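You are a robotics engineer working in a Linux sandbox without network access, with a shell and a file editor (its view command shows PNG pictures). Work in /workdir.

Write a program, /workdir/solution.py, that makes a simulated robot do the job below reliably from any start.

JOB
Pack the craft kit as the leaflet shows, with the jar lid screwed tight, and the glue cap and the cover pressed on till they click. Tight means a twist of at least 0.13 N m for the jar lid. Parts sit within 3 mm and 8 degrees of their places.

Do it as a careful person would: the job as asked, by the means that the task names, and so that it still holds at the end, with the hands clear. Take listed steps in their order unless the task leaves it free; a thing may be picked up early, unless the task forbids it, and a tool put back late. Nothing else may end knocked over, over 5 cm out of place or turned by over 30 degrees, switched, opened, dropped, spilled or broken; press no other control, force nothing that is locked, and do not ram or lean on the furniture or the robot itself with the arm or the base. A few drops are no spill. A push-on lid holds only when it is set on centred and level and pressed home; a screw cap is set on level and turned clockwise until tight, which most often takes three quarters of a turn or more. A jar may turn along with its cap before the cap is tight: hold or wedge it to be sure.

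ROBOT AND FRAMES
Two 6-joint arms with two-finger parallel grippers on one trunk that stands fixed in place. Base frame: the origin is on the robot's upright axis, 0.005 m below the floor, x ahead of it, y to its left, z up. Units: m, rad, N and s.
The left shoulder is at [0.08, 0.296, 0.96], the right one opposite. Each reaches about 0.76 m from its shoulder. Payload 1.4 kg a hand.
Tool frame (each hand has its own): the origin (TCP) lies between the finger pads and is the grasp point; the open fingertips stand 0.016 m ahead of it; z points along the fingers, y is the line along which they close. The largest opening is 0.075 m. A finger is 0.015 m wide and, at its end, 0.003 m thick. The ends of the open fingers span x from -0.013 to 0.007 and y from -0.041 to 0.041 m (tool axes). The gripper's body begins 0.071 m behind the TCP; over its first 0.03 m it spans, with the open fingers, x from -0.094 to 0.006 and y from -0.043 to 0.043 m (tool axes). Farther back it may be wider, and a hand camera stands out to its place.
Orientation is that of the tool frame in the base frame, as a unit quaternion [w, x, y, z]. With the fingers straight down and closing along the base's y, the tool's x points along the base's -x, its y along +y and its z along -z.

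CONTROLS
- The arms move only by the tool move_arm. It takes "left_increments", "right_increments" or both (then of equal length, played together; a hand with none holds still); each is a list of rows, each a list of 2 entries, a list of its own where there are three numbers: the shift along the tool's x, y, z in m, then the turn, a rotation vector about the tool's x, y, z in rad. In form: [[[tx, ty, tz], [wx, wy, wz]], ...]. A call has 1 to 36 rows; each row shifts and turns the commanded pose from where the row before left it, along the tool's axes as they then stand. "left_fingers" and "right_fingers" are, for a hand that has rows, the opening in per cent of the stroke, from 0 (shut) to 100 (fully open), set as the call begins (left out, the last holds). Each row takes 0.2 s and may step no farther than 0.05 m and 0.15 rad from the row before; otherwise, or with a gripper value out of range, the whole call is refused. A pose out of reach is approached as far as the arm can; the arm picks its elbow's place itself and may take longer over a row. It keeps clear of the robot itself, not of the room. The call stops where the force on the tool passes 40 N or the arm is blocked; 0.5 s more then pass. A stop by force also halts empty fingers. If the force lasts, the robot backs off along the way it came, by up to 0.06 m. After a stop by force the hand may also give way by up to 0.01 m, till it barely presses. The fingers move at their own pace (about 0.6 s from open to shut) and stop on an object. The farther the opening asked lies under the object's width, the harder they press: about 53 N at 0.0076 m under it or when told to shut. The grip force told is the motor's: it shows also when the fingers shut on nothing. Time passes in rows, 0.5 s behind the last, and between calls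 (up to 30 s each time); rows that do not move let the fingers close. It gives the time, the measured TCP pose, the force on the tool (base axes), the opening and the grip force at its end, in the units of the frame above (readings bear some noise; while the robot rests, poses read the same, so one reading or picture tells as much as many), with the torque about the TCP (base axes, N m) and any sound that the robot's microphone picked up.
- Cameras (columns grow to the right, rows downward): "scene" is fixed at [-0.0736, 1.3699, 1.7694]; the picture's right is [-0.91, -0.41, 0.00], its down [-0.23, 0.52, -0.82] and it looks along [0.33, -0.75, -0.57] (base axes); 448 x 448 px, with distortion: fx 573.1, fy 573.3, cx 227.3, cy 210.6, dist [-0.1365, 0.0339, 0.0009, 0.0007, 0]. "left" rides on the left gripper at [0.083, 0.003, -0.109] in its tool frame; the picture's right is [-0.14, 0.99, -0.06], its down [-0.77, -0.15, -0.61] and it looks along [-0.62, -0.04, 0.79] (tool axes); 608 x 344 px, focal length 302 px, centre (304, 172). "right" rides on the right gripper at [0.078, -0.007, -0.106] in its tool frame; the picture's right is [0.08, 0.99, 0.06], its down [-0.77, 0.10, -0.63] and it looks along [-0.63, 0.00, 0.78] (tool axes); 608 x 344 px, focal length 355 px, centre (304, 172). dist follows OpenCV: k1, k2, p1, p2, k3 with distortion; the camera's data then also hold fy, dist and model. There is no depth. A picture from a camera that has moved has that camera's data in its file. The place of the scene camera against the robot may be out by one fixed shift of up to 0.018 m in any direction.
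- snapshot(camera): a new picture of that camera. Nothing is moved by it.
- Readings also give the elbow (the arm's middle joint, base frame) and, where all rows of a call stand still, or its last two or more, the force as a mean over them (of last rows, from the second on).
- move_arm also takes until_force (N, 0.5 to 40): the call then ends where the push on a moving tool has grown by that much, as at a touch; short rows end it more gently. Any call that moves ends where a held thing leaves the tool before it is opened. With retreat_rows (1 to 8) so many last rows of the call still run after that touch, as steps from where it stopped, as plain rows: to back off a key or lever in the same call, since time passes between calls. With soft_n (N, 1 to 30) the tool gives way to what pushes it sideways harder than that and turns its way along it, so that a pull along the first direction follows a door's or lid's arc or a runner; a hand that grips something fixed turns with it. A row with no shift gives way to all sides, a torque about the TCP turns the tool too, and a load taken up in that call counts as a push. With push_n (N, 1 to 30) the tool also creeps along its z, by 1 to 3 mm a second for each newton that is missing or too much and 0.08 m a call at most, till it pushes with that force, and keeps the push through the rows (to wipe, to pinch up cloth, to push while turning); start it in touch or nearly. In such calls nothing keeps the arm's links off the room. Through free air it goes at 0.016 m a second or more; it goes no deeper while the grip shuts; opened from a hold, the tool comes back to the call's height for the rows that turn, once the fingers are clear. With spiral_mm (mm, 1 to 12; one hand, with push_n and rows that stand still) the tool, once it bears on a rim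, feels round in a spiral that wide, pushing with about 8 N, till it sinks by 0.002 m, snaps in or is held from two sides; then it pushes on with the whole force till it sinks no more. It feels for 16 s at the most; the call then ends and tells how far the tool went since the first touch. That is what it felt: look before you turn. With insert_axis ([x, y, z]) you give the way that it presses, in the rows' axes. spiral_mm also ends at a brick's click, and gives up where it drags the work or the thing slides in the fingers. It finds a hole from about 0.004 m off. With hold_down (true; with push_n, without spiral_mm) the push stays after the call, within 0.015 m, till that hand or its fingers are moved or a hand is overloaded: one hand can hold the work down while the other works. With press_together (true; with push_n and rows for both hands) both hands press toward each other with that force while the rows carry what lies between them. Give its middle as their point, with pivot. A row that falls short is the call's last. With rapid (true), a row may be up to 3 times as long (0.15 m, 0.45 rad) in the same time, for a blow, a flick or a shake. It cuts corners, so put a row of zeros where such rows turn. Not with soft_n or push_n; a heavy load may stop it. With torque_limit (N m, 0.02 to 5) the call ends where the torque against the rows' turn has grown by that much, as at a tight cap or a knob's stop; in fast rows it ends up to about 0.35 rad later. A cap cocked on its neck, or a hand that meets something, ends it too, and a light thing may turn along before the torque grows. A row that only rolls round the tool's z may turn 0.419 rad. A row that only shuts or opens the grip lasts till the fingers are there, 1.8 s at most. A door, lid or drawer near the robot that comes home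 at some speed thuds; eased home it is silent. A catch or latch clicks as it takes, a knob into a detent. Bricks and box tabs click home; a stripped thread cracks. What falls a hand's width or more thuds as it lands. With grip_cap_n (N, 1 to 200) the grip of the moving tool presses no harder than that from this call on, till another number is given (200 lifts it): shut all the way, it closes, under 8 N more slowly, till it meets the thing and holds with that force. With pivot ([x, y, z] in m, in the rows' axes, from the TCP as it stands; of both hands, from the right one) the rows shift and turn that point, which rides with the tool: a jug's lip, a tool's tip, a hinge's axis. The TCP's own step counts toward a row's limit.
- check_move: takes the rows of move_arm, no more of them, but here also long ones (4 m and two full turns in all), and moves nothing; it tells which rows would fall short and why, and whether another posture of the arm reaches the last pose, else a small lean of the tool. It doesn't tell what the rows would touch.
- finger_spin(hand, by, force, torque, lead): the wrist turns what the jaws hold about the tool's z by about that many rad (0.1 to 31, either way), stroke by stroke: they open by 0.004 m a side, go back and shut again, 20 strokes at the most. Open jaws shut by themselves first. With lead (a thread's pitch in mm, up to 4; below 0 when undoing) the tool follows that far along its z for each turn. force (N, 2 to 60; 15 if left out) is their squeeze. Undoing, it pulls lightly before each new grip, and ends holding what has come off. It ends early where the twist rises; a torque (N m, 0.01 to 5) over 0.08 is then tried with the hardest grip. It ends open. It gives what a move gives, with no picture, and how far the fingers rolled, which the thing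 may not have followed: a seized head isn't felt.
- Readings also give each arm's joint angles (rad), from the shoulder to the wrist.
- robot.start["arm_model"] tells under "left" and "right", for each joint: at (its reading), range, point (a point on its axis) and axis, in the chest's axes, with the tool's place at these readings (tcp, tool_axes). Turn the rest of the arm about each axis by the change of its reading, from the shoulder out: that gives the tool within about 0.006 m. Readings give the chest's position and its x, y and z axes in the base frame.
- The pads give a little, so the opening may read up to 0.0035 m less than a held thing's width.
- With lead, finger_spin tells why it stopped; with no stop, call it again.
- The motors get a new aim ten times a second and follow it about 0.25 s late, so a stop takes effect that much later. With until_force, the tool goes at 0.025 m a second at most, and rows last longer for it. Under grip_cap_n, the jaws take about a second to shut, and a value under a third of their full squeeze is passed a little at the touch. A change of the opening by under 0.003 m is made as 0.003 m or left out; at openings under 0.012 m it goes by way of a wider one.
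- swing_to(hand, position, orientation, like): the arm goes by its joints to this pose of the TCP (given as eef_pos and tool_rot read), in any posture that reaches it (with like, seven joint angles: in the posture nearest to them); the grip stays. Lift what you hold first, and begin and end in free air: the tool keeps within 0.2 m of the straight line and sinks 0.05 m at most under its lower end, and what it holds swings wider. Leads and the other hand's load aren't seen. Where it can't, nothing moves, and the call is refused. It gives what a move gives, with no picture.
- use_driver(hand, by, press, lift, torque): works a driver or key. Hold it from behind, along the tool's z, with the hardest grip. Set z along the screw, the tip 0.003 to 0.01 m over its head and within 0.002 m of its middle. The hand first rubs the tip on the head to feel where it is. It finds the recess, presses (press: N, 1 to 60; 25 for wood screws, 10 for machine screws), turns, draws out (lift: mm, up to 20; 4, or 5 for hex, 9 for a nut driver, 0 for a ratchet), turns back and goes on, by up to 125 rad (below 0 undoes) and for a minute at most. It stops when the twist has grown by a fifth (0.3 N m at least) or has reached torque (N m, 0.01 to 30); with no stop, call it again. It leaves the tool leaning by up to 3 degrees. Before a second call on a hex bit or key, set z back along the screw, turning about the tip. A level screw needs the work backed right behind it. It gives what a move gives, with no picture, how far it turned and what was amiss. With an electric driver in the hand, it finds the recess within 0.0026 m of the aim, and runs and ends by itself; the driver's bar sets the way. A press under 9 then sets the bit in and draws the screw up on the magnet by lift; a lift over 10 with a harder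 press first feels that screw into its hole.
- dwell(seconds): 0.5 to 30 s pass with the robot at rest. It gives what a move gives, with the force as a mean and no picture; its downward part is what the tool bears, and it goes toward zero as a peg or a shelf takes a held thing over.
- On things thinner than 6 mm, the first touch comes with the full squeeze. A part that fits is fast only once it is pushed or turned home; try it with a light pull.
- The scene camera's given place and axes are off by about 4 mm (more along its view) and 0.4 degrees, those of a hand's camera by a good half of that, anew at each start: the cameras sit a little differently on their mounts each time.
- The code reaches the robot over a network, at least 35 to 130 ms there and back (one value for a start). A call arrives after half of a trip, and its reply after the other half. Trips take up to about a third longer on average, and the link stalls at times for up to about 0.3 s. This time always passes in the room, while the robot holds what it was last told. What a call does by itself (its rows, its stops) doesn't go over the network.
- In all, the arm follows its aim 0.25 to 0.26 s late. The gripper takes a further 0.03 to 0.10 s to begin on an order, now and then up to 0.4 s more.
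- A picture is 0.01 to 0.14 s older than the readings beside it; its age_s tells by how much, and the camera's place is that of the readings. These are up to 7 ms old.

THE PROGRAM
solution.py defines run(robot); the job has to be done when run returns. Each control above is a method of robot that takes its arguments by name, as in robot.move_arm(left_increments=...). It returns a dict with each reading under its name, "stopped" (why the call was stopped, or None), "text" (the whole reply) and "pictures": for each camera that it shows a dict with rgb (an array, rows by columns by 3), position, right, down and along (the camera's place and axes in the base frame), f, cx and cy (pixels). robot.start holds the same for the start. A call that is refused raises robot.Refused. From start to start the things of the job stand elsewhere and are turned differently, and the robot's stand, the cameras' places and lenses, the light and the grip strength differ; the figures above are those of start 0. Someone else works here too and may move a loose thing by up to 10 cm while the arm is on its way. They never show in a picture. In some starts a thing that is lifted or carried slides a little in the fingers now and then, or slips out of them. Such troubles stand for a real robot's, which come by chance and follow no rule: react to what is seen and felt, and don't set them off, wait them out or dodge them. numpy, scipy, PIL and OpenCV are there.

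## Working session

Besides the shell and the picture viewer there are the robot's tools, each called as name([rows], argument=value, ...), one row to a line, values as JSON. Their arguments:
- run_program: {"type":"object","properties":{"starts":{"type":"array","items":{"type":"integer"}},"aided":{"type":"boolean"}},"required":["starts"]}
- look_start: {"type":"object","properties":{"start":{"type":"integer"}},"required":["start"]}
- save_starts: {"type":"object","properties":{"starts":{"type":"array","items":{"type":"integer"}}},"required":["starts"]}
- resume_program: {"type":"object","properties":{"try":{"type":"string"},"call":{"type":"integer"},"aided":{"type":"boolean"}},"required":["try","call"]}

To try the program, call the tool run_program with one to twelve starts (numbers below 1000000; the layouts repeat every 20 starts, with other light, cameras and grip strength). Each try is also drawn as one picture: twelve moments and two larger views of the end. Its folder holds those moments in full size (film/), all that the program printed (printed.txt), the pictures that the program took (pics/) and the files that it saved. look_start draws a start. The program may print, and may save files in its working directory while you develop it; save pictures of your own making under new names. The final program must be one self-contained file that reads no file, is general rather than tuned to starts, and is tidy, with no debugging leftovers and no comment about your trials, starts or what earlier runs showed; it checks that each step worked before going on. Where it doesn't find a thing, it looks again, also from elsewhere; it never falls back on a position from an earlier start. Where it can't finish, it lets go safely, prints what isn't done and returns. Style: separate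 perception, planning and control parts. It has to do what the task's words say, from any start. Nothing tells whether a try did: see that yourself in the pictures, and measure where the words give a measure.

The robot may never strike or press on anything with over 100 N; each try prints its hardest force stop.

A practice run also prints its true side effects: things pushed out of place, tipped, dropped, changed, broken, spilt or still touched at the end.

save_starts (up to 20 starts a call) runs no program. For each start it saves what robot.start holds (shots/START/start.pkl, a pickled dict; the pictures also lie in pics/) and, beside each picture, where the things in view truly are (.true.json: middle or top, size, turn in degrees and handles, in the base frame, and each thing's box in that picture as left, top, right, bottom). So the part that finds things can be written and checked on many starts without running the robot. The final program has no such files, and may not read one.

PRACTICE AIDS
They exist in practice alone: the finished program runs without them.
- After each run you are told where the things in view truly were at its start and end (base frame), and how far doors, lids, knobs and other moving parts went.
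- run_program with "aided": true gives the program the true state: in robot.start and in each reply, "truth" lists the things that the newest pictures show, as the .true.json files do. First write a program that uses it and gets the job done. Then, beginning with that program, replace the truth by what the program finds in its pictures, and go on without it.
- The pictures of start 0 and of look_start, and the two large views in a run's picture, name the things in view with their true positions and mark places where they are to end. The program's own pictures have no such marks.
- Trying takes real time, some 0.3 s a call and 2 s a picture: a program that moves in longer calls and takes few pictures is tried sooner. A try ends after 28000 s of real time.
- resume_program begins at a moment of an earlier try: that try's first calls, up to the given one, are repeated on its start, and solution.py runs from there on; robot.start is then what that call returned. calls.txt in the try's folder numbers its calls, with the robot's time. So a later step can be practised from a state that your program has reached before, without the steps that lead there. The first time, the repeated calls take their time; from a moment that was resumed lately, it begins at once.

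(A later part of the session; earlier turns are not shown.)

View /workdir/v/a.png

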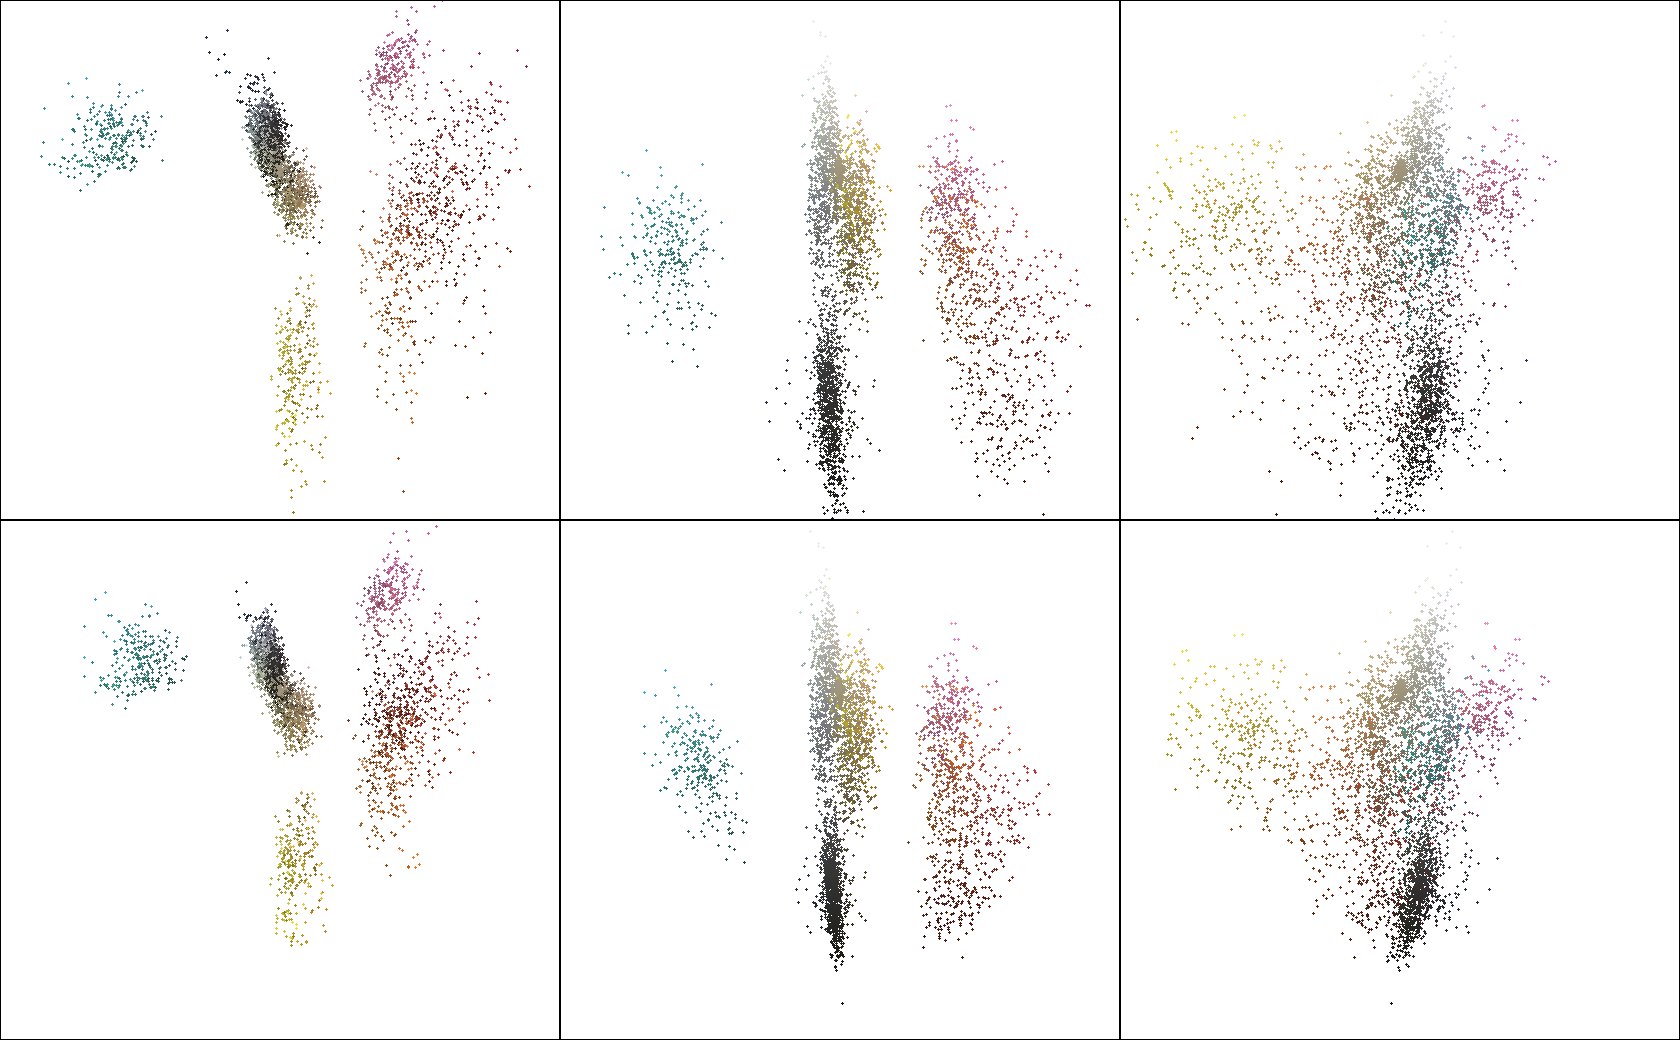

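```bash
cd /workdir; wc -l src/*.py; cat src/s1b_kit.py
```

```text
   168 src/s0_common.py
   123 src/s1_shapes.py
   131 src/s1b_kit.py
   195 src/s2_track.py
   117 src/s3_calib.py
   360 src/s4_find.py
   489 src/s5_plan.py
   521 src/s6_control.py
  2104 total
def ring(radius, z, arc=None):
    """Points round the axis; with arc, only that many rad to each side of the x axis."""
    angles = np.linspace(-arc, arc, 4) if arc else np.arange(8) * np.pi / 4
    return np.c_[radius * np.cos(angles), radius * np.sin(angles), z + 0 * angles]


def spots(xs, ys, z):
    return np.array([(x, y, z) for x in xs for y in ys], float)


class Hold(NamedTuple):
    """A place to grip: the fingertips' height, the width, the direction across it (None: any), a handicap."""

    height: float
    width: float
    across: float | None = 0.0
    at: tuple = (0, 0)
    handicap: float = 0.0
    room: float = 16


class Part:
    """A kind of thing in the kit.

    period: the turn after which it looks the same (0 if round). seat: its place in the base.
    patches: (colour, points) that tell it from the others; a round part's x axis faces the camera.
    squeeze: the grip force for it. entry: how far over its seat it begins to engage.
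    """

    def __init__(self, name, shape, period, seat, holds, patches, squeeze=25, entry=7):
        self.name, self.shape, self.period, self.holds, self.patches = name, shape, period, holds, patches
        self.seat, self.squeeze, self.entry = np.array(seat, float), squeeze, entry


def turned_like(part, pose, model):
    """Of the poses in which the part looks the same, the one nearest to the model."""
    turn = yaw_of(inverse(pose) @ model)
    return pose @ upright(0, 0, 0, turn - wrap(turn, part.period) if part.period else turn)


def chalk(colour, x):
    shape = Shape((15, 66, 0), 15).block((15, 65.9, 0), 0.65, 14.6)
    for y in (-12.3, 12.3):
        shape.lines((-7.55, y, 1), (-7.55, y, 15.1), (7.55, y, 15.1), (7.55, y, 1))
    return Part(colour + " chalk", shape, np.pi, (x, -26, 10),
                [Hold(8.3, 15), Hold(8.3, 66, np.pi / 2, handicap=0.6), Hold(7.5, 15, at=(0, 20), handicap=2)],
                [("black", ring(4, 15)), (colour, spots((-3, 3), (18, 28), 15)),
                 (colour, spots((-3, 3), (-18, -28), 15)), ("not black", ring(24, 7))])


CHALKS = [chalk(colour, -92 + 33 * i) for i, colour in enumerate(("orange", "yellow", "grey", "pink"))]
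STAMP = Part("stamp",
             Shape((30, 30, 0), 27).block((29.9, 29.9, 0), 4.4, 26.7)
             .loops(disc(5.66), 27.5, contrast=DARKER).loops(disc(10.13), 27.5, contrast=DARK_LINE),
             np.pi / 2, (45, -40, 10), [Hold(10.5, 30)],
             [("ink", ring(1.5, 27)), ("wood", ring(12, 27))])
SPOOL = Part("spool",
             Shape(disc(17), 42).cone(16.1, 4, 16.1, 38, contrast=REDDER).cone(17, 38, 17, 41.6)
             .loops(disc(17), 0.1, 41.8).loops(disc(16.1), 4.2, contrast=REDDER)
             .loops(disc(17), 37.9, contrast=LESS_RED).loops(disc(5), 41.6, contrast=DARKER),
             0, (40, 41, 17), [Hold(16, 34)],
             [("yarn", ring(16, 22, 0.8)), ("pale wood", ring(11, 42)), ("not black", ring(16, 22, 0.8))], entry=24)
ROLL = Part("sticker roll",
            Shape(disc(21), 20).cone(20.9, 0, 20.9, 19.9).loops(disc(20.9), 0.1, 19.9).pocket(disc(12.3), 1, 19.4),
            0, (84, -1, 17), [Hold(4.5, 42)],
            [("white", ring(16.5, 20)), ("shade", ring(4, 20))], entry=12)
BOTTLE = Part("glue bottle",
              Shape(disc(13), 60).cone(13.1, 0, 13.1, 39).cone(13.1, 39, 11, 43.6)
              .cone(5.6, 45, 5.6, 50).cone(5.6, 50, 2.1, 60).loops(disc(13.1), 1)
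              .loops(disc(13.1), 10.7, contrast=DARKER).loops(disc(13.1), 15.6, contrast=LIGHTER)
              .loops(disc(11), 43.6).loops(disc(5.6), 44.8).loops(disc(2.1), 60),
              0, (-85, 40, 10), [Hold(17, 26), Hold(31, 26, handicap=4)],
              [("blue", ring(13, 13, 0.8)), ("label", ring(13, 37, 0.8)), ("white", ring(8, 45))], squeeze=18)
JAR = Part("glitter jar",
           Shape(disc(18), 43).cone(17.9, 0, 17.9, 32, opaque=False).cone(16.8, 2, 16.8, 30, contrast=GOLDEN)
           .loops(disc(17.8), 0).loops(disc(16.8), 1.9, 30, contrast=GOLDEN).loops(disc(15.4), 42.3),
           0, (-22, 40, 10), [Hold(14, 36), Hold(24, 36, handicap=4)],
           [("glitter", ring(11, 30.6)), ("dim glitter", ring(16.8, 16, 0.8)), ("clear", ring(-15.4, 38, 0.6))])
CAP = Part("glue cap",
           Shape(disc(8.8), 20).cone(8.5, 0, 6.9, 20).loops(disc(8.5), 0.1).loops(disc(6.9), 20),
           0, (-85, 40, 54.6), [Hold(5, 17)],
           [("red", ring(3, 20)), ("red", ring(8, 10, 0.5)),
            ("not red", np.vstack([spots([0], (-16, 16), 10), (-15, 0, 20), (15, 0, 0)]))], entry=16)
LID = Part("jar lid",
           Shape(disc(18.5), 11).cone(18.4, 0, 18.4, 10.7).loops(disc(18.4), 0.8).loops(disc(18.2), 10.7),
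           0, (-22, 40, 45), [Hold(2.5, 37)],
           [("black", ring(13, 11)), ("not black", ring(29, 5))], entry=8.5)
HANDLE = Shape((70, 16, 0), 101.5).block((68.6, 15.3, 0), 81, 99.6)
HANDLE_HULL = np.vstack([spots((-35, 35), (-8, 8), z) for z in (81, 100)])
COVER = Part("cover",
             Shape((234.6, 144.3, 10), 101.5, 2.5).block((68.6, 15.3, 0), 81, 99.6)
             .loops((231.9, 141.7, 9), 1.3, contrast=TEAL_LINE),
             np.pi, (0, 0, 4.5),
             [Hold(85, 16, np.pi / 2), Hold(85, 70, handicap=0.7), Hold(85, 16, np.pi / 2, (-16, 0), 4)],
             [("teal", ring(4, 99)), ("teal", spots((-29, -15, 15, 29), [0], 99)),
              ("not teal", spots((-50, 0, 50), (-30, 30), 92))], squeeze=45, entry=12.5)
CARRIER = {CAP: BOTTLE, LID: JAR}
FASTENED = [CAP, LID, COVER]
PARTS = CHALKS + [STAMP, SPOOL, ROLL, BOTTLE, JAR] + FASTENED


def base_shape():
    shape = Shape((240, 150, 12.5), 41, 3).block((240, 150, 12.5), 0, 4.5).block((226.4, 136.2, 6.5), 4.5, 17)
    for part in CHALKS + [STAMP, BOTTLE, JAR]:
        shape.pocket(part.shape.outline + [1.6, 1.6, 0 if part.period else 0.8], 10, 15.8, part.seat[:2])
    for part in CHALKS:
        shape.loops((12.2, 56.4, 0), 10, at=part.seat[:2])
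    for part, radius, top in ((SPOOL, 3.8, 40), (ROLL, 11.3, 28.2)):
        shape.cone(radius, 17, radius, top, part.seat[:2]).loops(disc(radius), 17, top, at=part.seat[:2])
    return shape


BASE = Part("base", base_shape(), 2 * np.pi, (0, 0, 0),
            [Hold(20, 22.6, None, (84, -1))] + [Hold(11.5, 16.4, 0, (x, -26), 0.2, 13) for x in (-9.5, -75.5)], [], 45)
BY_THE_ROLL = Hold(21.5, 42, None, (84, -1))  # for the base, once the roll covers its hub
FINGERTIP = [(-26.8, 0, -10), (-6.6, 0, 16), (5.3, 0, 16), (5.3, 2.7, 16), (5.3, 7.8, -12)]

# Colours as (middle, spread) of the tones that View.tones gives.
PALETTE = {
    "teal": ((-0.75, 0.12, -0.33), (0.19, 0.16, 0.35)), "black": ((-0.03, 0.14, -1.1), (0.08, 0.13, 0.23)),
    "orange": ((0.55, -0.3, -0.26), (0.11, 0.19, 0.25)), "yellow": ((0.08, -0.78, -0.13), (0.09, 0.22, 0.25)),
    "grey": ((-0.08, 0.22, -0.2), (0.05, 0.08, 0.2)), "pink": ((0.5, 0.45, -0.11), (0.13, 0.13, 0.22)),
    "ink": ((0.02, 0.0, -1.0), (0.12, 0.18, 0.24)), "wood": ((0.11, -0.15, -0.12), (0.06, 0.1, 0.18)),
    "yarn": ((0.65, -0.17, -0.56), (0.12, 0.23, 0.35)), "pale wood": ((0.11, -0.11, -0.03), (0.06, 0.1, 0.2)),
    "white": ((-0.06, 0.14, 0.18), (0.04, 0.07, 0.18)), "shade": ((-0.04, 0.08, -1.05), (0.08, 0.13, 0.38)),
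    "blue": ((-0.1, 0.3, -0.85), (0.15, 0.2, 0.33)), "label": ((-0.02, 0.05, -0.02), (0.05, 0.09, 0.27)),
    "red": ((0.83, -0.06, -0.77), (0.18, 0.32, 0.4)), "clear": ((-0.03, 0.1, 0.09), (0.04, 0.06, 0.17)),
    "glitter": ((0.04, -0.1, -0.09), (0.045, 0.085, 0.17)), "dim glitter": ((0.05, -0.07, -0.39), (0.045, 0.09, 0.25)),
}
```

```bash
cd /workdir; cat src/s2_track.py
```

```text
# ======================================================================================
# Perception
# ======================================================================================


class View:
    """A picture of a hand camera, with the arm's readings at that moment."""

    FINGER = [(6, 0, 16), (-6, 0, 16), (6, 2, 16), (7, 9, -14), (8, 28, -55), (8, 28, -70), (-72, 0, -62)]
    PALM = list(itertools.product((8, -94), (-66, 66), (-62, -90)))

    def __init__(self, picture, readings, hand):
        reading = tool_reading(readings, hand)
        self.hand, self.joints, self.opening = hand, backward(hand, reading), readings[hand + "_opening"]
        self.focal, self.centre = picture["f"], np.array([picture["cx"], picture["cy"]]) - 0.5
        u, _, v = np.linalg.svd(np.array([picture["right"], picture["down"], picture["along"]]).T)
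        self.given_mount = inverse(reading) @ frame(picture["position"], u @ v)
        self.image = cv2.GaussianBlur(np.asarray(picture["rgb"], np.float32), (0, 0), 0.6)
        self.table_tone = None
        self.place(reading, self.given_mount)

    def place(self, tool, mount):
        """Sets where the tool and the camera truly are, and masks the gripper out."""
        self.tool, self.camera = tool, tool @ mount
        self.free = np.ones(self.image.shape[:2], np.uint8)
        finger = np.array(self.FINGER) * MM + [0, self.opening / 2, 0]
        for side in (-1, 1):
            self.blank(self.free, apply(tool, finger[[0, 1, 2, 3, 6]] * [1, side, 1]), 4)
            self.blank(self.free, apply(tool, finger[[1, 3, 4, 5, 6]] * [1, side, 1]), 5)
        self.blank(self.free, apply(tool, np.array(self.PALM) * MM), 12)

    def pixels(self, points):
        local = (points - self.camera[:3, 3]) @ self.camera[:3, :3]
        return local[..., :2] * (self.focal / np.maximum(local[..., 2:], 0.002)) + self.centre

    def blank(self, mask, points, margin):
        polygon = cv2.convexHull(np.clip(self.pixels(points), -2e4, 2e4).round().astype(np.int32))
        cv2.fillConvexPoly(mask, polygon, 0)
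        cv2.polylines(mask, [polygon], True, 0, 2 * margin)

    def mask_without(self, hulls):
        mask = self.free.copy()
        for hull in hulls:
            self.blank(mask, hull, 3)
        return mask

    @staticmethod
    def within(pixels, mask):
        height, width = mask.shape
        x, y = pixels[..., 0] + 0.5, pixels[..., 1] + 0.5
        inside = (x > 4) & (x < width - 4) & (y > 4) & (y < height - 4)
        return inside & (mask[(y * inside).astype(int), (x * inside).astype(int)] > 0)

    def edge_pixels(self, points, tangents):
        pixels = self.pixels(points)
        along = unit(self.pixels(points + 1e-4 * tangents) - pixels)
        return pixels, along[..., ::-1] * [1, -1]

    def nearest_edges(self, pixels, normals, contrasts, spread):
        """For each pixel: the offset of the likeliest edge along its normal, and a weight."""
        reach = max(2.5, np.ceil(2.5 * spread)) + 3
        offsets = np.arange(-reach, reach + 0.1, 0.5)
        line = pixels[:, None] + offsets[:, None] * normals[:, None]
        own = sum(sample(self.image, line + k * normals[:, None, ::-1] * [1, -1]) for k in (-0.7, 0.7)) / 2
        profile, count = own.copy(), np.ones(len(own))
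        for k in (-2, -1, 1, 2):
            alike = (norm(np.roll(pixels, k, 0) - pixels) < 9) & ((np.roll(normals, k, 0) * normals).sum(1) > 0.8)
            profile[alike] += np.roll(own, k, 0)[alike]
            count += alike
        profile /= count[:, None, None]
        tinted = np.einsum("npc,nc->np", profile, contrasts[:, :3])
        slope = np.select([contrasts[:, 3:] > 0, contrasts.any(1, keepdims=True)],
                          [tinted[:, 6:-6] - np.maximum(tinted[:, :-12], tinted[:, 12:]),
                           tinted[:, 7:-5] - tinted[:, 5:-7]], norm(profile[:, 7:-5] - profile[:, 5:-7]))
        before, here, after, offsets = slope[:, :-2], np.maximum(slope[:, 1:-1], 0), slope[:, 2:], offsets[7:-7]
        score = here / (here + 5) * np.exp(-0.5 * (offsets / spread) ** 2) * ((here >= before) & (here > after))
        best = np.arange(len(pixels)), score.argmax(1)
        curve = np.minimum(before[best] - 2 * here[best] + after[best], -1e-6)
        return offsets[best[1]] + np.clip(0.25 * (before[best] - after[best]) / curve, -0.5, 0.5), score[best]

    def edge_field(self):
        """Edge strength and direction per pixel, as a vector of the doubled angle."""
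        gx, gy = cv2.Sobel(self.image, -1, 1, 0) / 8, cv2.Sobel(self.image, -1, 0, 1) / 8
        xx, xy, yy = (np.einsum("ijc,ijc->ij", a, b) for a, b in ((gx, gx), (gx, gy), (gy, gy)))
        return cv2.GaussianBlur(np.dstack([xx - yy, 2 * xy]) * (self.free / (xx + yy + 16))[..., None], (0, 0), 1.5)

    def tones(self):
        """The pixels' tones, less that of the table."""
        tones = tones_of(self.image)
        table = tones[(self.free > 0) & (np.abs(tones - self.table_tone) < [0.14, 0.22, 0.5]).all(2)][::7]
        return tones - np.median(np.vstack([table, [self.table_tone] * 300]), 0).astype(np.float32)

    def likeness(self, colour, pixels):
        """From 0 to 1: how well the pixels match a colour of the palette, or with "not", fail to."""
        middle, spread = PALETTE[colour.removeprefix("not ")]
        match = 1 / (1 + (np.square((sample(self.tones, pixels) - middle) / spread).sum(-1) / 7) ** 3)
        return 1 - match if colour.startswith("not ") else match


def tones_of(colours):
    """Log red over green, log blue over green and log brightness."""
    red, green, blue = np.moveaxis(np.log(colours + 8), -1, 0)
    return np.stack([red - green, blue - green, np.log(colours.mean(-1) + 8)], -1)


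def sample(image, pixels):
    """Bilinear samples at an array of pixels."""
    count = pixels.size // 2
    grid = np.zeros((count // 256 + 1, 256, 2), np.float32)
    grid.reshape(-1, 2)[:count] = pixels.reshape(-1, 2)
    values = cv2.remap(image, grid, None, cv2.INTER_LINEAR, borderMode=cv2.BORDER_REPLICATE)
    return values.reshape(-1, *image.shape[2:])[:count].reshape(pixels.shape[:-1] + image.shape[2:])


def doubled(normals):
    return np.stack([normals[..., 0] ** 2 - normals[..., 1] ** 2, 2 * normals[..., 0] * normals[..., 1]], -1)


class Fit:
    """Fits a shape's edges to a picture, starting from a guess.

    leeway holds the standard deviations of the guess: three shifts and three turns along the given axes.
    """

    def __init__(self, view, shape, size, guess, leeway, hidden_by=(), search=0, spread=3, axes=np.eye(3)):
        self.view, self.shape, self.size, self.guess = view, shape, size, guess
        self.stiffness = np.kron(np.eye(2), axes) @ np.diag(1 / np.square(leeway)) @ np.kron(np.eye(2), axes.T)
        self.mask = view.mask_without(hidden_by)
        self.pose, self.quality, self.count, self.share = guess, 0.0, 0, 0.0
        self.covariance = np.linalg.inv(self.stiffness)
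        for start in [guess] + (self._seeds(search) if search else []):
            self._refine(start, spread)

    @property
    def support(self):
        """The quality, marked down where it rests on few edges."""
        return self.quality * self.count / (self.count + 15)

    def departure(self):
        """By how many pixels the edges found lie off those of the guess."""
        rows = self._rows(self.pose, self._edges(self.pose)[0])[2]
        return np.sqrt(np.mean(np.square(rows @ twist_between(self.pose, self.guess))))

    def _edges(self, pose):
        marks = self.shape.edges(apply(inverse(pose), self.view.camera[:3, 3]) / self.size)
        keep = self.view.within(self.view.pixels(apply(pose, marks[:, :3] * self.size)), self.mask)
        return marks[keep], keep.sum() / max(len(keep), 1)

    def _rows(self, pose, marks):
        """Pixels and normals of the edges, and how a twist of the shape moves them along the normals."""
        view, points = self.view, apply(pose, marks[:, :3] * self.size)
        pixels, normals = view.edge_pixels(points, marks[:, 3:6] @ pose[:3, :3].T)
        depth = (points - view.camera[:3, 3]) @ view.camera[:3, 2:3]
        push = np.c_[normals * view.focal, -(normals * (pixels - view.centre)).sum(1)] / depth @ view.camera[:3, :3].T
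        return pixels, normals, np.c_[push, np.cross(points - pose[:3, 3], push)]

    def _seeds(self, search):
        """Poses near the guess at which the edges, slid over the picture, match best."""
        marks, found = self._edges(self.guess)[0], []
        if len(marks) < 12:
            return []
        marks = marks[::len(marks) // 200 + 1]
        steps = np.arange(-search, search + 1, 2.0)
        slides = np.stack(np.meshgrid(steps, steps), -1).reshape(-1, 2)
        turn_step = 4 / max(np.abs(self._rows(self.guess, marks)[2][:, 5]).max(), 1e-6)
        turn_count = min(int(2 / np.sqrt(self.stiffness[5, 5]) / turn_step), 4)
        for k in range(-turn_count, turn_count + 1):
            pose = nudged(self.guess, np.r_[0, 0, 0, UP * k * turn_step])
            pixels, normals, rows = self._rows(pose, marks)
            score = np.einsum("spk,pk->s", sample(self.view.edge_field, pixels + slides[:, None]), doubled(normals))
            grid = score.reshape(len(steps), -1)
            solver = np.linalg.solve(rows.T @ rows + 4 * self.stiffness, rows.T)
            found += [(score[i], pose, solver @ (normals @ slides[i]))
                      for i in np.flatnonzero((grid == cv2.dilate(grid, np.ones((3, 3)))) & (grid > 0.6 * grid.max()))]
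        return [nudged(pose, twist) for _, pose, twist in sorted(found, key=lambda f: -f[0])[:3]]

    def _refine(self, pose, spread):
        for spreads in ((spread, spread, 2, 2), (1.5, 1.2, 1, 1, 1)):
            marks, share = self._edges(pose)
            if len(marks) < 12:
                return
            for s in spreads:
                pixels, normals, rows = self._rows(pose, marks)
                offsets, weights = self.view.nearest_edges(pixels, normals, marks[:, 6:], s)
                weighted = rows.T * weights / (s * s * (0.5 + len(marks) / 200))
                covariance = np.linalg.inv(weighted @ rows + self.stiffness)
                pull = weighted @ offsets + self.stiffness @ twist_between(pose, self.guess)
                pose = nudged(pose, covariance @ pull)
        if weights.sum() / (len(marks) + 15) > self.support:
            self.pose, self.quality, self.count, self.share = pose, weights.mean(), len(marks), share
            self.covariance = covariance
```

```bash
cd /workdir; cat src/s4_find.py
```

```text
# Leeway for a part's pose, by where it is: standard deviations of three shifts (m) and three turns (rad).
ON_TABLE = [0.005, 0.005, 0.0012, 0.004, 0.004, 0.1]
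ASKEW = [0.005, 0.005, 0.004, 0.08, 0.08, 0.1]
FIRM_IN_HAND = [0.003, 0.0005, 0.003, 0.0001, 0.003, 0.0001]
SLID_IN_HAND = [0.004, 0.0005, 0.004, 0.0001, 0.1, 0.0001]
COVER_SWAY = np.array([0, 0, 0, 0.01, 0, 0.015])
IN_SEAT = [0.001, 0.001, 0.003, 0.06, 0.06, 0.03]
LEVEL_IN_SEAT = [0.0008, 0.0008, 0.0002, 0.002, 0.002, 0.02]

WORK_AREA = np.array([[0.1, -0.7], [0.9, 0.7]])


def table_grid(area, step, z):
    x, y = np.meshgrid(*(np.arange(low, high, step) for low, high in area.T), indexing="ij")
    return np.stack([x, y, z + 0 * x], -1)


def around(place):
    return place[:2] + np.array([[-0.15], [0.15]])


def posed(points, places, yaws):
    """The points of a part, for each of many places and turns."""
    return places[:, None] + points @ turns(2, -yaws)


def facing(view, places):
    away = view.camera[:3, 3] - places
    return np.arctan2(away[:, 1], away[:, 0])


def colour_score(view, patches, size, places, yaws, mask):
    """From 0 to 1 for each place: whether the patches that show have their colours."""
    score = np.ones(len(places))
    for colour, points in patches:
        pixels = view.pixels(posed(points * size, places, yaws))
        shows = view.within(pixels, mask)
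        score *= ((view.likeness(colour, pixels) * shows).sum(1) + 0.06) / (shows.sum(1) + 0.1)
    return score


def candidates(view, part, size, table, area, count):
    """The poses on the table at which colours and edges most suggest the part."""
    places = table_grid(area, 0.005 if part is COVER else 0.0025, table).reshape(-1, 3)
    pixels = view.pixels(places + UP * part.patches[0][1][0, 2] * size)
    busy = cv2.dilate((norm(view.edge_field) > 0.15).astype(np.uint8), np.ones((61, 61), np.uint8)) & view.free
    places = places[view.within(pixels, busy) & (norm(places - view.camera[:3, 3]) < 0.7)]
    yaws = facing(view, places)
    keep = colour_score(view, part.patches[:1], size, places, yaws, view.free) > 0.4
    places, yaws = places[keep], yaws[keep]
    if part.period:
        steps = np.arange(0, part.period, 0.07 if part is COVER else 0.175)
        places, yaws = np.repeat(places, len(steps), 0), np.tile(steps, len(places))
    score = np.ones(len(places))
    for patch in part.patches[::-1]:
        score = score * colour_score(view, [patch], size, places, yaws, view.free)
        places, yaws, score = places[score > 0.15], yaws[score > 0.15], score[score > 0.15]
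    marks = part.shape.edges(np.array([0 if part.period else 250, 0, 350.0]))
    marks = marks[::len(marks) // 40 + 1]
    pixels, normals = view.edge_pixels(posed(marks[:, :3] * size, places, yaws), posed(marks[:, 3:6], 0 * places, yaws))
    score = np.sqrt(score) * (sample(view.edge_field, pixels) * doubled(normals)).sum(2).mean(1)
    poses = []
    while len(poses) < count and score.max(initial=0) > 0.05:
        best = score.argmax()
        poses.append(upright(*places[best], yaws[best]))
        score[norm(places - places[best]) < 0.006] = 0
    return poses


class Sighting(Fit):
    """A fit of a part, scored by its edges and its colours."""

    def __init__(self, view, part, size, guess, leeway=ON_TABLE, hidden_by=(), search=0, axes=np.eye(3), group=None):
        leeway = np.r_[leeway[:5], leeway[5] if part.period else 1e-3]
        super().__init__(view, group or part.shape, size, guess, leeway, hidden_by, search, axes=axes)
        place, eye = self.pose[None, :3, 3], apply(inverse(self.pose), view.camera[:3, 3]) / size
        turn = rot(UP * (0 if part.period else facing(view, place)[0] - yaw_of(self.pose)))
        neighbours = Group(group.members[1:] if group else [])
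        base_shows_through = group and part in (ROLL, JAR)
        patches = [(colour, points[neighbours.shows(points @ turn.T, eye)] @ (self.pose[:3, :3] @ turn).T)
                   for colour, points in part.patches[:1 if base_shows_through else None]]
        self.colours = colour_score(view, patches, size, place, np.zeros(1), self.mask)[0]
        self.score = self.quality * self.colours**0.3


def base_candidates(view, size, table):
    """Poses at which the base would cover the most teal and the least of anything else."""
    cell = 0.005
    places = table_grid(WORK_AREA, cell, table + 0.012)
    pixels = view.pixels(places)
    evidence = ((2 * view.likeness("teal", pixels) - 1) * view.within(pixels, view.free)).astype(np.float32)
    offsets, found = table_grid(np.array([[-30, -30], [30.5, 30.5]]) * cell, cell, 0) / size, []
    for yaw in np.arange(0, np.pi, 0.087):
        x, y, _ = np.moveaxis(offsets @ rot(UP * yaw), -1, 0)
        distance = outline_distance(x, y, *BASE.shape.outline)
        score = cv2.filter2D(evidence, -1, (distance < 0) * 1.0)
        score -= cv2.filter2D(np.maximum(evidence, 0), -1, (distance > 3) * 1.0)
        found.append((score.max() / (distance < 0).sum(), *places.reshape(-1, 3)[score.argmax(), :2], yaw))
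    share, x, y, yaw = max(found)
    return share, [upright(x, y, table, yaw + flip) for flip in (0, np.pi)]


class Scene:
    """Where everything is believed to be."""

    SEEN = 0.42

    def __init__(self):
        self.calibration = Calibration()
        self.loose = {}
        self.seated = {}
        self.fast = set()
        self.lost = {}
        self.held, self.in_hand = None, None
        self.base_found = False

    @property
    def size(self):
        return self.calibration.size

    def seat(self, part, base=None):
        return (self.calibration.base if base is None else base) @ frame(self.place(part) * self.size)

    def place(self, part):
        """Where the part sits in the base, or is to; cap and lid go where their bottle and jar were seen."""
        under = self.seated.get(CARRIER.get(part), part.seat)
        return self.seated.get(part, np.r_[under[:2], part.seat[2]])

    def in_kit(self, part):
        """The part's shape among what is seated. The base counts the edges of the seated parts as its own."""
        others = [other for other in (BASE, *self.seated) if other not in (part, COVER)]
        return Group([(part.shape, np.zeros(3), 1)] +
                     [(other.shape, self.place(other) - self.place(part), 3 * (part is BASE)) for other in others])

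    def poses(self):
        return {BASE: self.calibration.base, **{part: self.seat(part) for part in self.seated}, **self.loose}

    def missing(self):
        return [part for part in PARTS if part not in self.loose and part not in self.seated]

    def undone(self):
        return [part for part in PARTS if part not in (self.fast if part in FASTENED else self.seated)]

    def unseat(self, part):
        self.loose[part] = self.seat(part)
        del self.seated[part]

    def lose(self, part, pose):
        """Notes that the part has gone from about this pose."""
        self.lost[part] = np.r_[pose[:2, 3], self.calibration.table]
        self.loose.pop(part, None)
        self.seated.pop(part, None)
        self.fast.discard(part)
        self.held = None if part is self.held else self.held
        self.base_found &= part is not BASE

    def hull(self, part, pose):
        return apply(pose, part.shape.hull * self.size)

    def in_front(self, view, part, pose):
        """Hulls of the opaque things that may hide this one."""
        reach = norm((pose - view.camera)[:2, 3]) + (0.15 if part in (BASE, COVER) else -0.015)
        poses = self.loose if part is BASE or part in self.seated else self.poses()
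        poses = {other: at for other, at in poses.items() if norm((at - view.camera)[:2, 3]) < reach}
        if self.held:
            poses[self.held] = view.tool @ self.in_hand
        elif COVER in self.seated:
            poses[COVER] = self.seat(COVER)
        hulls = [apply(at, HANDLE_HULL * self.size) if other is COVER else self.hull(other, at)
                 for other, at in poses.items() if other not in (part, BASE)]
        return [hull for hull in hulls if apply(inverse(view.camera), hull)[:, 2].min() > 0.01]

    def on_base(self, pose):
        return outline_distance(*apply(inverse(self.calibration.base), pose[:3, 3])[:2] / self.size,
                                *BASE.shape.outline) < 0

    def flat(self, pose):
        """Whether a part at this pose stands on the bare table."""
        return tilt_of(pose) < 0.035 and pose[2, 3] < self.calibration.table + 0.012 and not self.on_base(pose)

    def settled(self, pose):
        return upright(*pose[:2, 3], self.calibration.table, yaw_of(pose)) if self.flat(pose) else pose

    def sight(self, view, part, pose, search, hidden_by=()):
        leeway = np.multiply(ON_TABLE if self.flat(pose) else ASKEW, [1, 1, 1 + 2 * (part is COVER), 1, 1, 1])
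        return Sighting(view, part, self.size, pose, leeway, hidden_by, search)

    def find_base(self, views):
        """Finds the base with no idea of where it is, and calibrates the arms on it."""
        calibration, shape, wide = self.calibration, self.in_kit(BASE), [0.02] * 3 + [0.06] * 3
        leads = [(*base_candidates(calibration.place(view), self.size, calibration.table), view) for view in views]
        fits = [Fit(view, shape, self.size, pose, wide, search=16, spread=5)
                for _, poses, view in sorted(leads, key=lambda lead: -lead[0])[:5] for pose in poses]
        fits = [Fit(fit.view, shape, self.size, fit.pose, wide, search=6) for fit in fits]
        best = max(fits, key=lambda fit: fit.quality * min(fit.share / 0.6, 1))
        if best.quality < 0.58 or best.share < 0.4:
            return
        calibration.loosen_base(0.1, best.pose)
        self.base_found = calibration.see_base(best.view, best)
        for *_, view in sorted(leads, key=lambda lead: -lead[0]):
            if view is not best.view:
                fit = Fit(calibration.place(view), shape, self.size, calibration.base, wide, search=56, spread=5)
                fit = Fit(view, shape, self.size, fit.pose, wide, search=6)
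                if fit.share > 0.3 and fit.quality > 0.85 * best.quality:
                    calibration.see_base(view, fit)

    def find_parts(self, views, parts, area=WORK_AREA):
        """Looks for these parts; each gets the free place that the views agree on most."""
        claims = []
        for part in parts:
            self.loose.pop(part, None)
        for part in parts:
            leads = [self.sight(view, part, pose, 10 * (part is COVER))
                     for view in views for pose in self._guesses(view, part, area)]
            leads = [s for s in leads if s.score > self.SEEN and s.share > 0.4]
            leads.sort(key=lambda s: -s.score * s.share)
            for _ in range(6):
                if not leads:
                    break
                pose = self.settled(leads[0].pose)
                leads = [s for s in leads if norm((s.pose - pose)[:2, 3]) > 0.008]
                checks = [self.sight(view, part, pose, 6) for view in views]
                claims.append((sum(max(s.score - 0.35, -0.15) * s.share**2 for s in checks), part, pose))
        for evidence, part, pose in sorted(claims, key=lambda claim: -claim[0]):
            if evidence > 0.05 and part not in self.loose and not self._taken(part, pose):
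                self.loose[part] = pose

    def _guesses(self, view, part, area):
        """Likely poses on the table; for a part that has been lost, also on the base and askew in its seat."""
        table = self.calibration.table
        poses = [pose for pose in candidates(view, part, self.size, table, area, 3) if not self.on_base(pose)]
        if part in self.lost:
            raised = candidates(view, part, self.size, table + 15 * self.size, area, 3)
            if part is COVER:
                return poses + [Fit(view, HANDLE, self.size, pose, [0.03] * 3 + [0.2] * 3, search=10).pose
                                for pose in raised]
            poses += filter(self.on_base, raised)
            poses += [shifted(self.seat(part), UP * part.entry * self.size * share) for share in (0, 0.5, 1)]
        return poses

    def _taken(self, part, pose):
        """Whether another part stands at this pose."""
        return part is not COVER and any(
            outline_distance(*apply(inverse(at), pose[:3, 3])[:2] / self.size, *other.shape.outline) < 2
            for other, at in self.poses().items() if other not in (BASE, CARRIER.get(part)))

    def observe_base(self, view):
        """Follows the base and returns its pose as it appears in this view, or None if it doesn't."""
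        calibration, leeway = self.calibration, [0.01, 0.01, 0.003, 0.007, 0.007, 0.04]
        shape = self.in_kit(BASE)
        hidden_by = self.in_front(calibration.place(view), BASE, calibration.base)
        fit = Fit(view, shape, self.size, calibration.base, leeway, hidden_by, search=16)
        if fit.count < (60 if self.held and fit.quality > 0.65 else 120):
            return None
        hazy = self.held is COVER or COVER in self.seated
        if fit.quality < (0.45 if hazy else 0.55):
            elsewhere = min(base_candidates(view, self.size, calibration.table)[1],
                            key=lambda pose: norm(twist_between(pose, calibration.base)))
            fits = [fit] + [Fit(view, shape, self.size, pose, leeway, hidden_by, search=30, spread=5)
                            for pose in (calibration.base, elsewhere)]
            margins = [fit.quality - (0.43 - 0.06 * hazy if norm((fit.pose - calibration.base)[:3, 3]) < 0.015 else
                                      0.6 if fit.count > 250 else 1) for fit in fits]
            fit, self.base_found = fits[np.argmax(margins)], max(margins) > 0
            if not self.base_found:
                return None
        self.base_found, seen = True, inverse(view.camera) @ fit.pose
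        if not calibration.see_base(view, fit, gate=25):
            calibration.loosen_base(0.02, fit.pose)
            calibration.see_base(view, fit)
        return calibration.place(view).camera @ frame(seen[:3, 3] * self.size / fit.size, seen[:3, :3])

    def _sight_held(self, view, guess, leeway, search, group=None, part=None):
        closing = view.tool[:3, 1]
        ahead = unit(np.cross(closing, UP))
        axes = np.c_[ahead, closing, np.cross(ahead, closing)]
        leeway = leeway + COVER_SWAY * (self.held is COVER)
        return Sighting(view, part or self.held, self.size, guess, leeway, (), search, axes, group)

    def observe_grip(self, view, part, pose, grasp):
        """Measures how a part that hasn't been lifted yet sits in the shut fingers."""
        self.loose.pop(part, None)
        self.held = part
        play = twist_between(inverse(grasp), inverse(view.tool) @ pose) * [1, 0, 1, 0, 1, 0]
        self.in_hand = nudged(inverse(grasp), play)
        sighting = self._sight_held(view, view.tool @ self.in_hand, FIRM_IN_HAND, 20)
        for _ in range(2):
            sighting = self._sight_held(view, sighting.pose, FIRM_IN_HAND, 0)
        if sighting.quality > self.SEEN:
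            self.in_hand = inverse(view.tool) @ sighting.pose

    def observe_held(self, view, sunk=False):
        """Follows the part, which may have slid in the fingers; returns whether it was seen there."""
        guess = view.tool @ self.in_hand
        turned, group = turned_like(self.held, guess, self.seat(self.held)), self.in_kit(self.held) if sunk else None
        sight = functools.partial(self._sight_held, view, group=group)
        best, slid = sight(turned, FIRM_IN_HAND, 0), sight(turned, SLID_IN_HAND, 14)
        if best.quality < 0.7 or slid.departure() > 1.5:
            pads = view.tool @ frame(PAD)
            slides = [shifted(pads @ frame(axes=turns(1, pitch)) @ inverse(pads) @ turned, -UP * drop)
                      for drop in (0, 0.007, 0.014, 0.021)[:1 if sunk else 4] for pitch in (0, -0.18, 0.18, -0.4, 0.4)]
            slid = max((sight(pose, SLID_IN_HAND, 14) for pose in slides),
                       key=lambda s: s.support - 0.3 * norm(twist_between(turned, s.pose)[3:]))
            slid = sight(slid.pose, SLID_IN_HAND, 0)
            unturned = sight(frame(slid.pose[:3, 3], turned[:3, :3]), FIRM_IN_HAND, 0)
            off_colour = slid.colours < 0.2 * best.colours
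            merits = [best.support + 0.035, unturned.support + 0.022, slid.support - 0.08 * off_colour]
            best = (best, unturned, slid)[np.argmax(merits)]
        if best.quality > self.SEEN:
            self.in_hand = inverse(view.tool) @ best.pose @ inverse(turned) @ guess
        return best.quality > self.SEEN

    def fingertips_over(self, view, part):
        """How far over the foot of the upright part between them the fingertips are."""
        guesses = [level(view.tool @ frame((PAD[0], 0, TIP + height))) for height in np.arange(-0.024, 0.007, 0.006)]
        best = max((self._sight_held(view, guess, FIRM_IN_HAND, 8, part=part) for guess in guesses),
                   key=lambda s: s.support)
        return (inverse(view.tool) @ best.pose)[2, 3] - TIP

    def observe_seated(self, view, part, base):
        """Whether the part is seen in its seat; None if this view can't tell."""
        seat, group = base @ frame(part.seat * self.size), self.in_kit(part)
        hidden_by = self.in_front(view, part, seat)
        free = Sighting(view, part, self.size, seat, IN_SEAT, hidden_by, 12, group=group)
        if free.share < 0.4 or free.count < 25:
            return None
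        flush = Sighting(view, part, self.size, seat, LEVEL_IN_SEAT, hidden_by, group=group)
        off = inverse(seat) @ free.pose
        highest = 0.0055 if part is LID and part not in self.fast else 0.0025
        askew = norm(off[:2, 3]) > 0.0028 or not -0.0035 < off[2, 3] < highest or tilt_of(off) > 0.09
        best = flush if askew else free
        if best.quality < max(free.quality - 0.05, self.SEEN) or best.score < (0.14 if best.quality > 0.65 else 0.22):
            return False
        if part not in FASTENED:
            off = inverse(seat) @ flush.pose
            self.seated[part] = part.seat + np.r_[np.clip(off[:2, 3] / self.size, -0.8, 0.8), 0]
        return True

    def observe_loose(self, view):
        """Follows the loose parts, looks round for those that are gone, and returns the poses of the ones seen."""
        seen, gone = {}, []
        for part, pose in list(self.loose.items()):
            distance = norm(apply(pose, UP * part.shape.height * self.size) - view.camera[:3, 3])
            if distance >= 0.45:
                continue
            fit = self.sight(view, part, pose, 5 // max(distance, 0.14), self.in_front(view, part, pose))
            if part is COVER:
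                absent = fit.count > 25 and fit.quality < 0.25
            else:
                absent = fit.share > 0.6 and fit.score < 0.25 and fit.quality < self.SEEN and distance < 0.35
            if (fit.share > 0.3 or fit.count > 60) and (fit.score > self.SEEN or fit.quality > 0.51):
                self.loose[part] = self.settled(fit.pose)
                seen[part] = level(fit.pose) if self.flat(fit.pose) else fit.pose
            elif absent:
                self.lose(part, pose)
                gone.append(part)
        for part in gone:
            self.find_parts([view], [part], around(self.lost[part]))
        return seen | {part: self.loose[part] for part in gone if part in self.loose}
```

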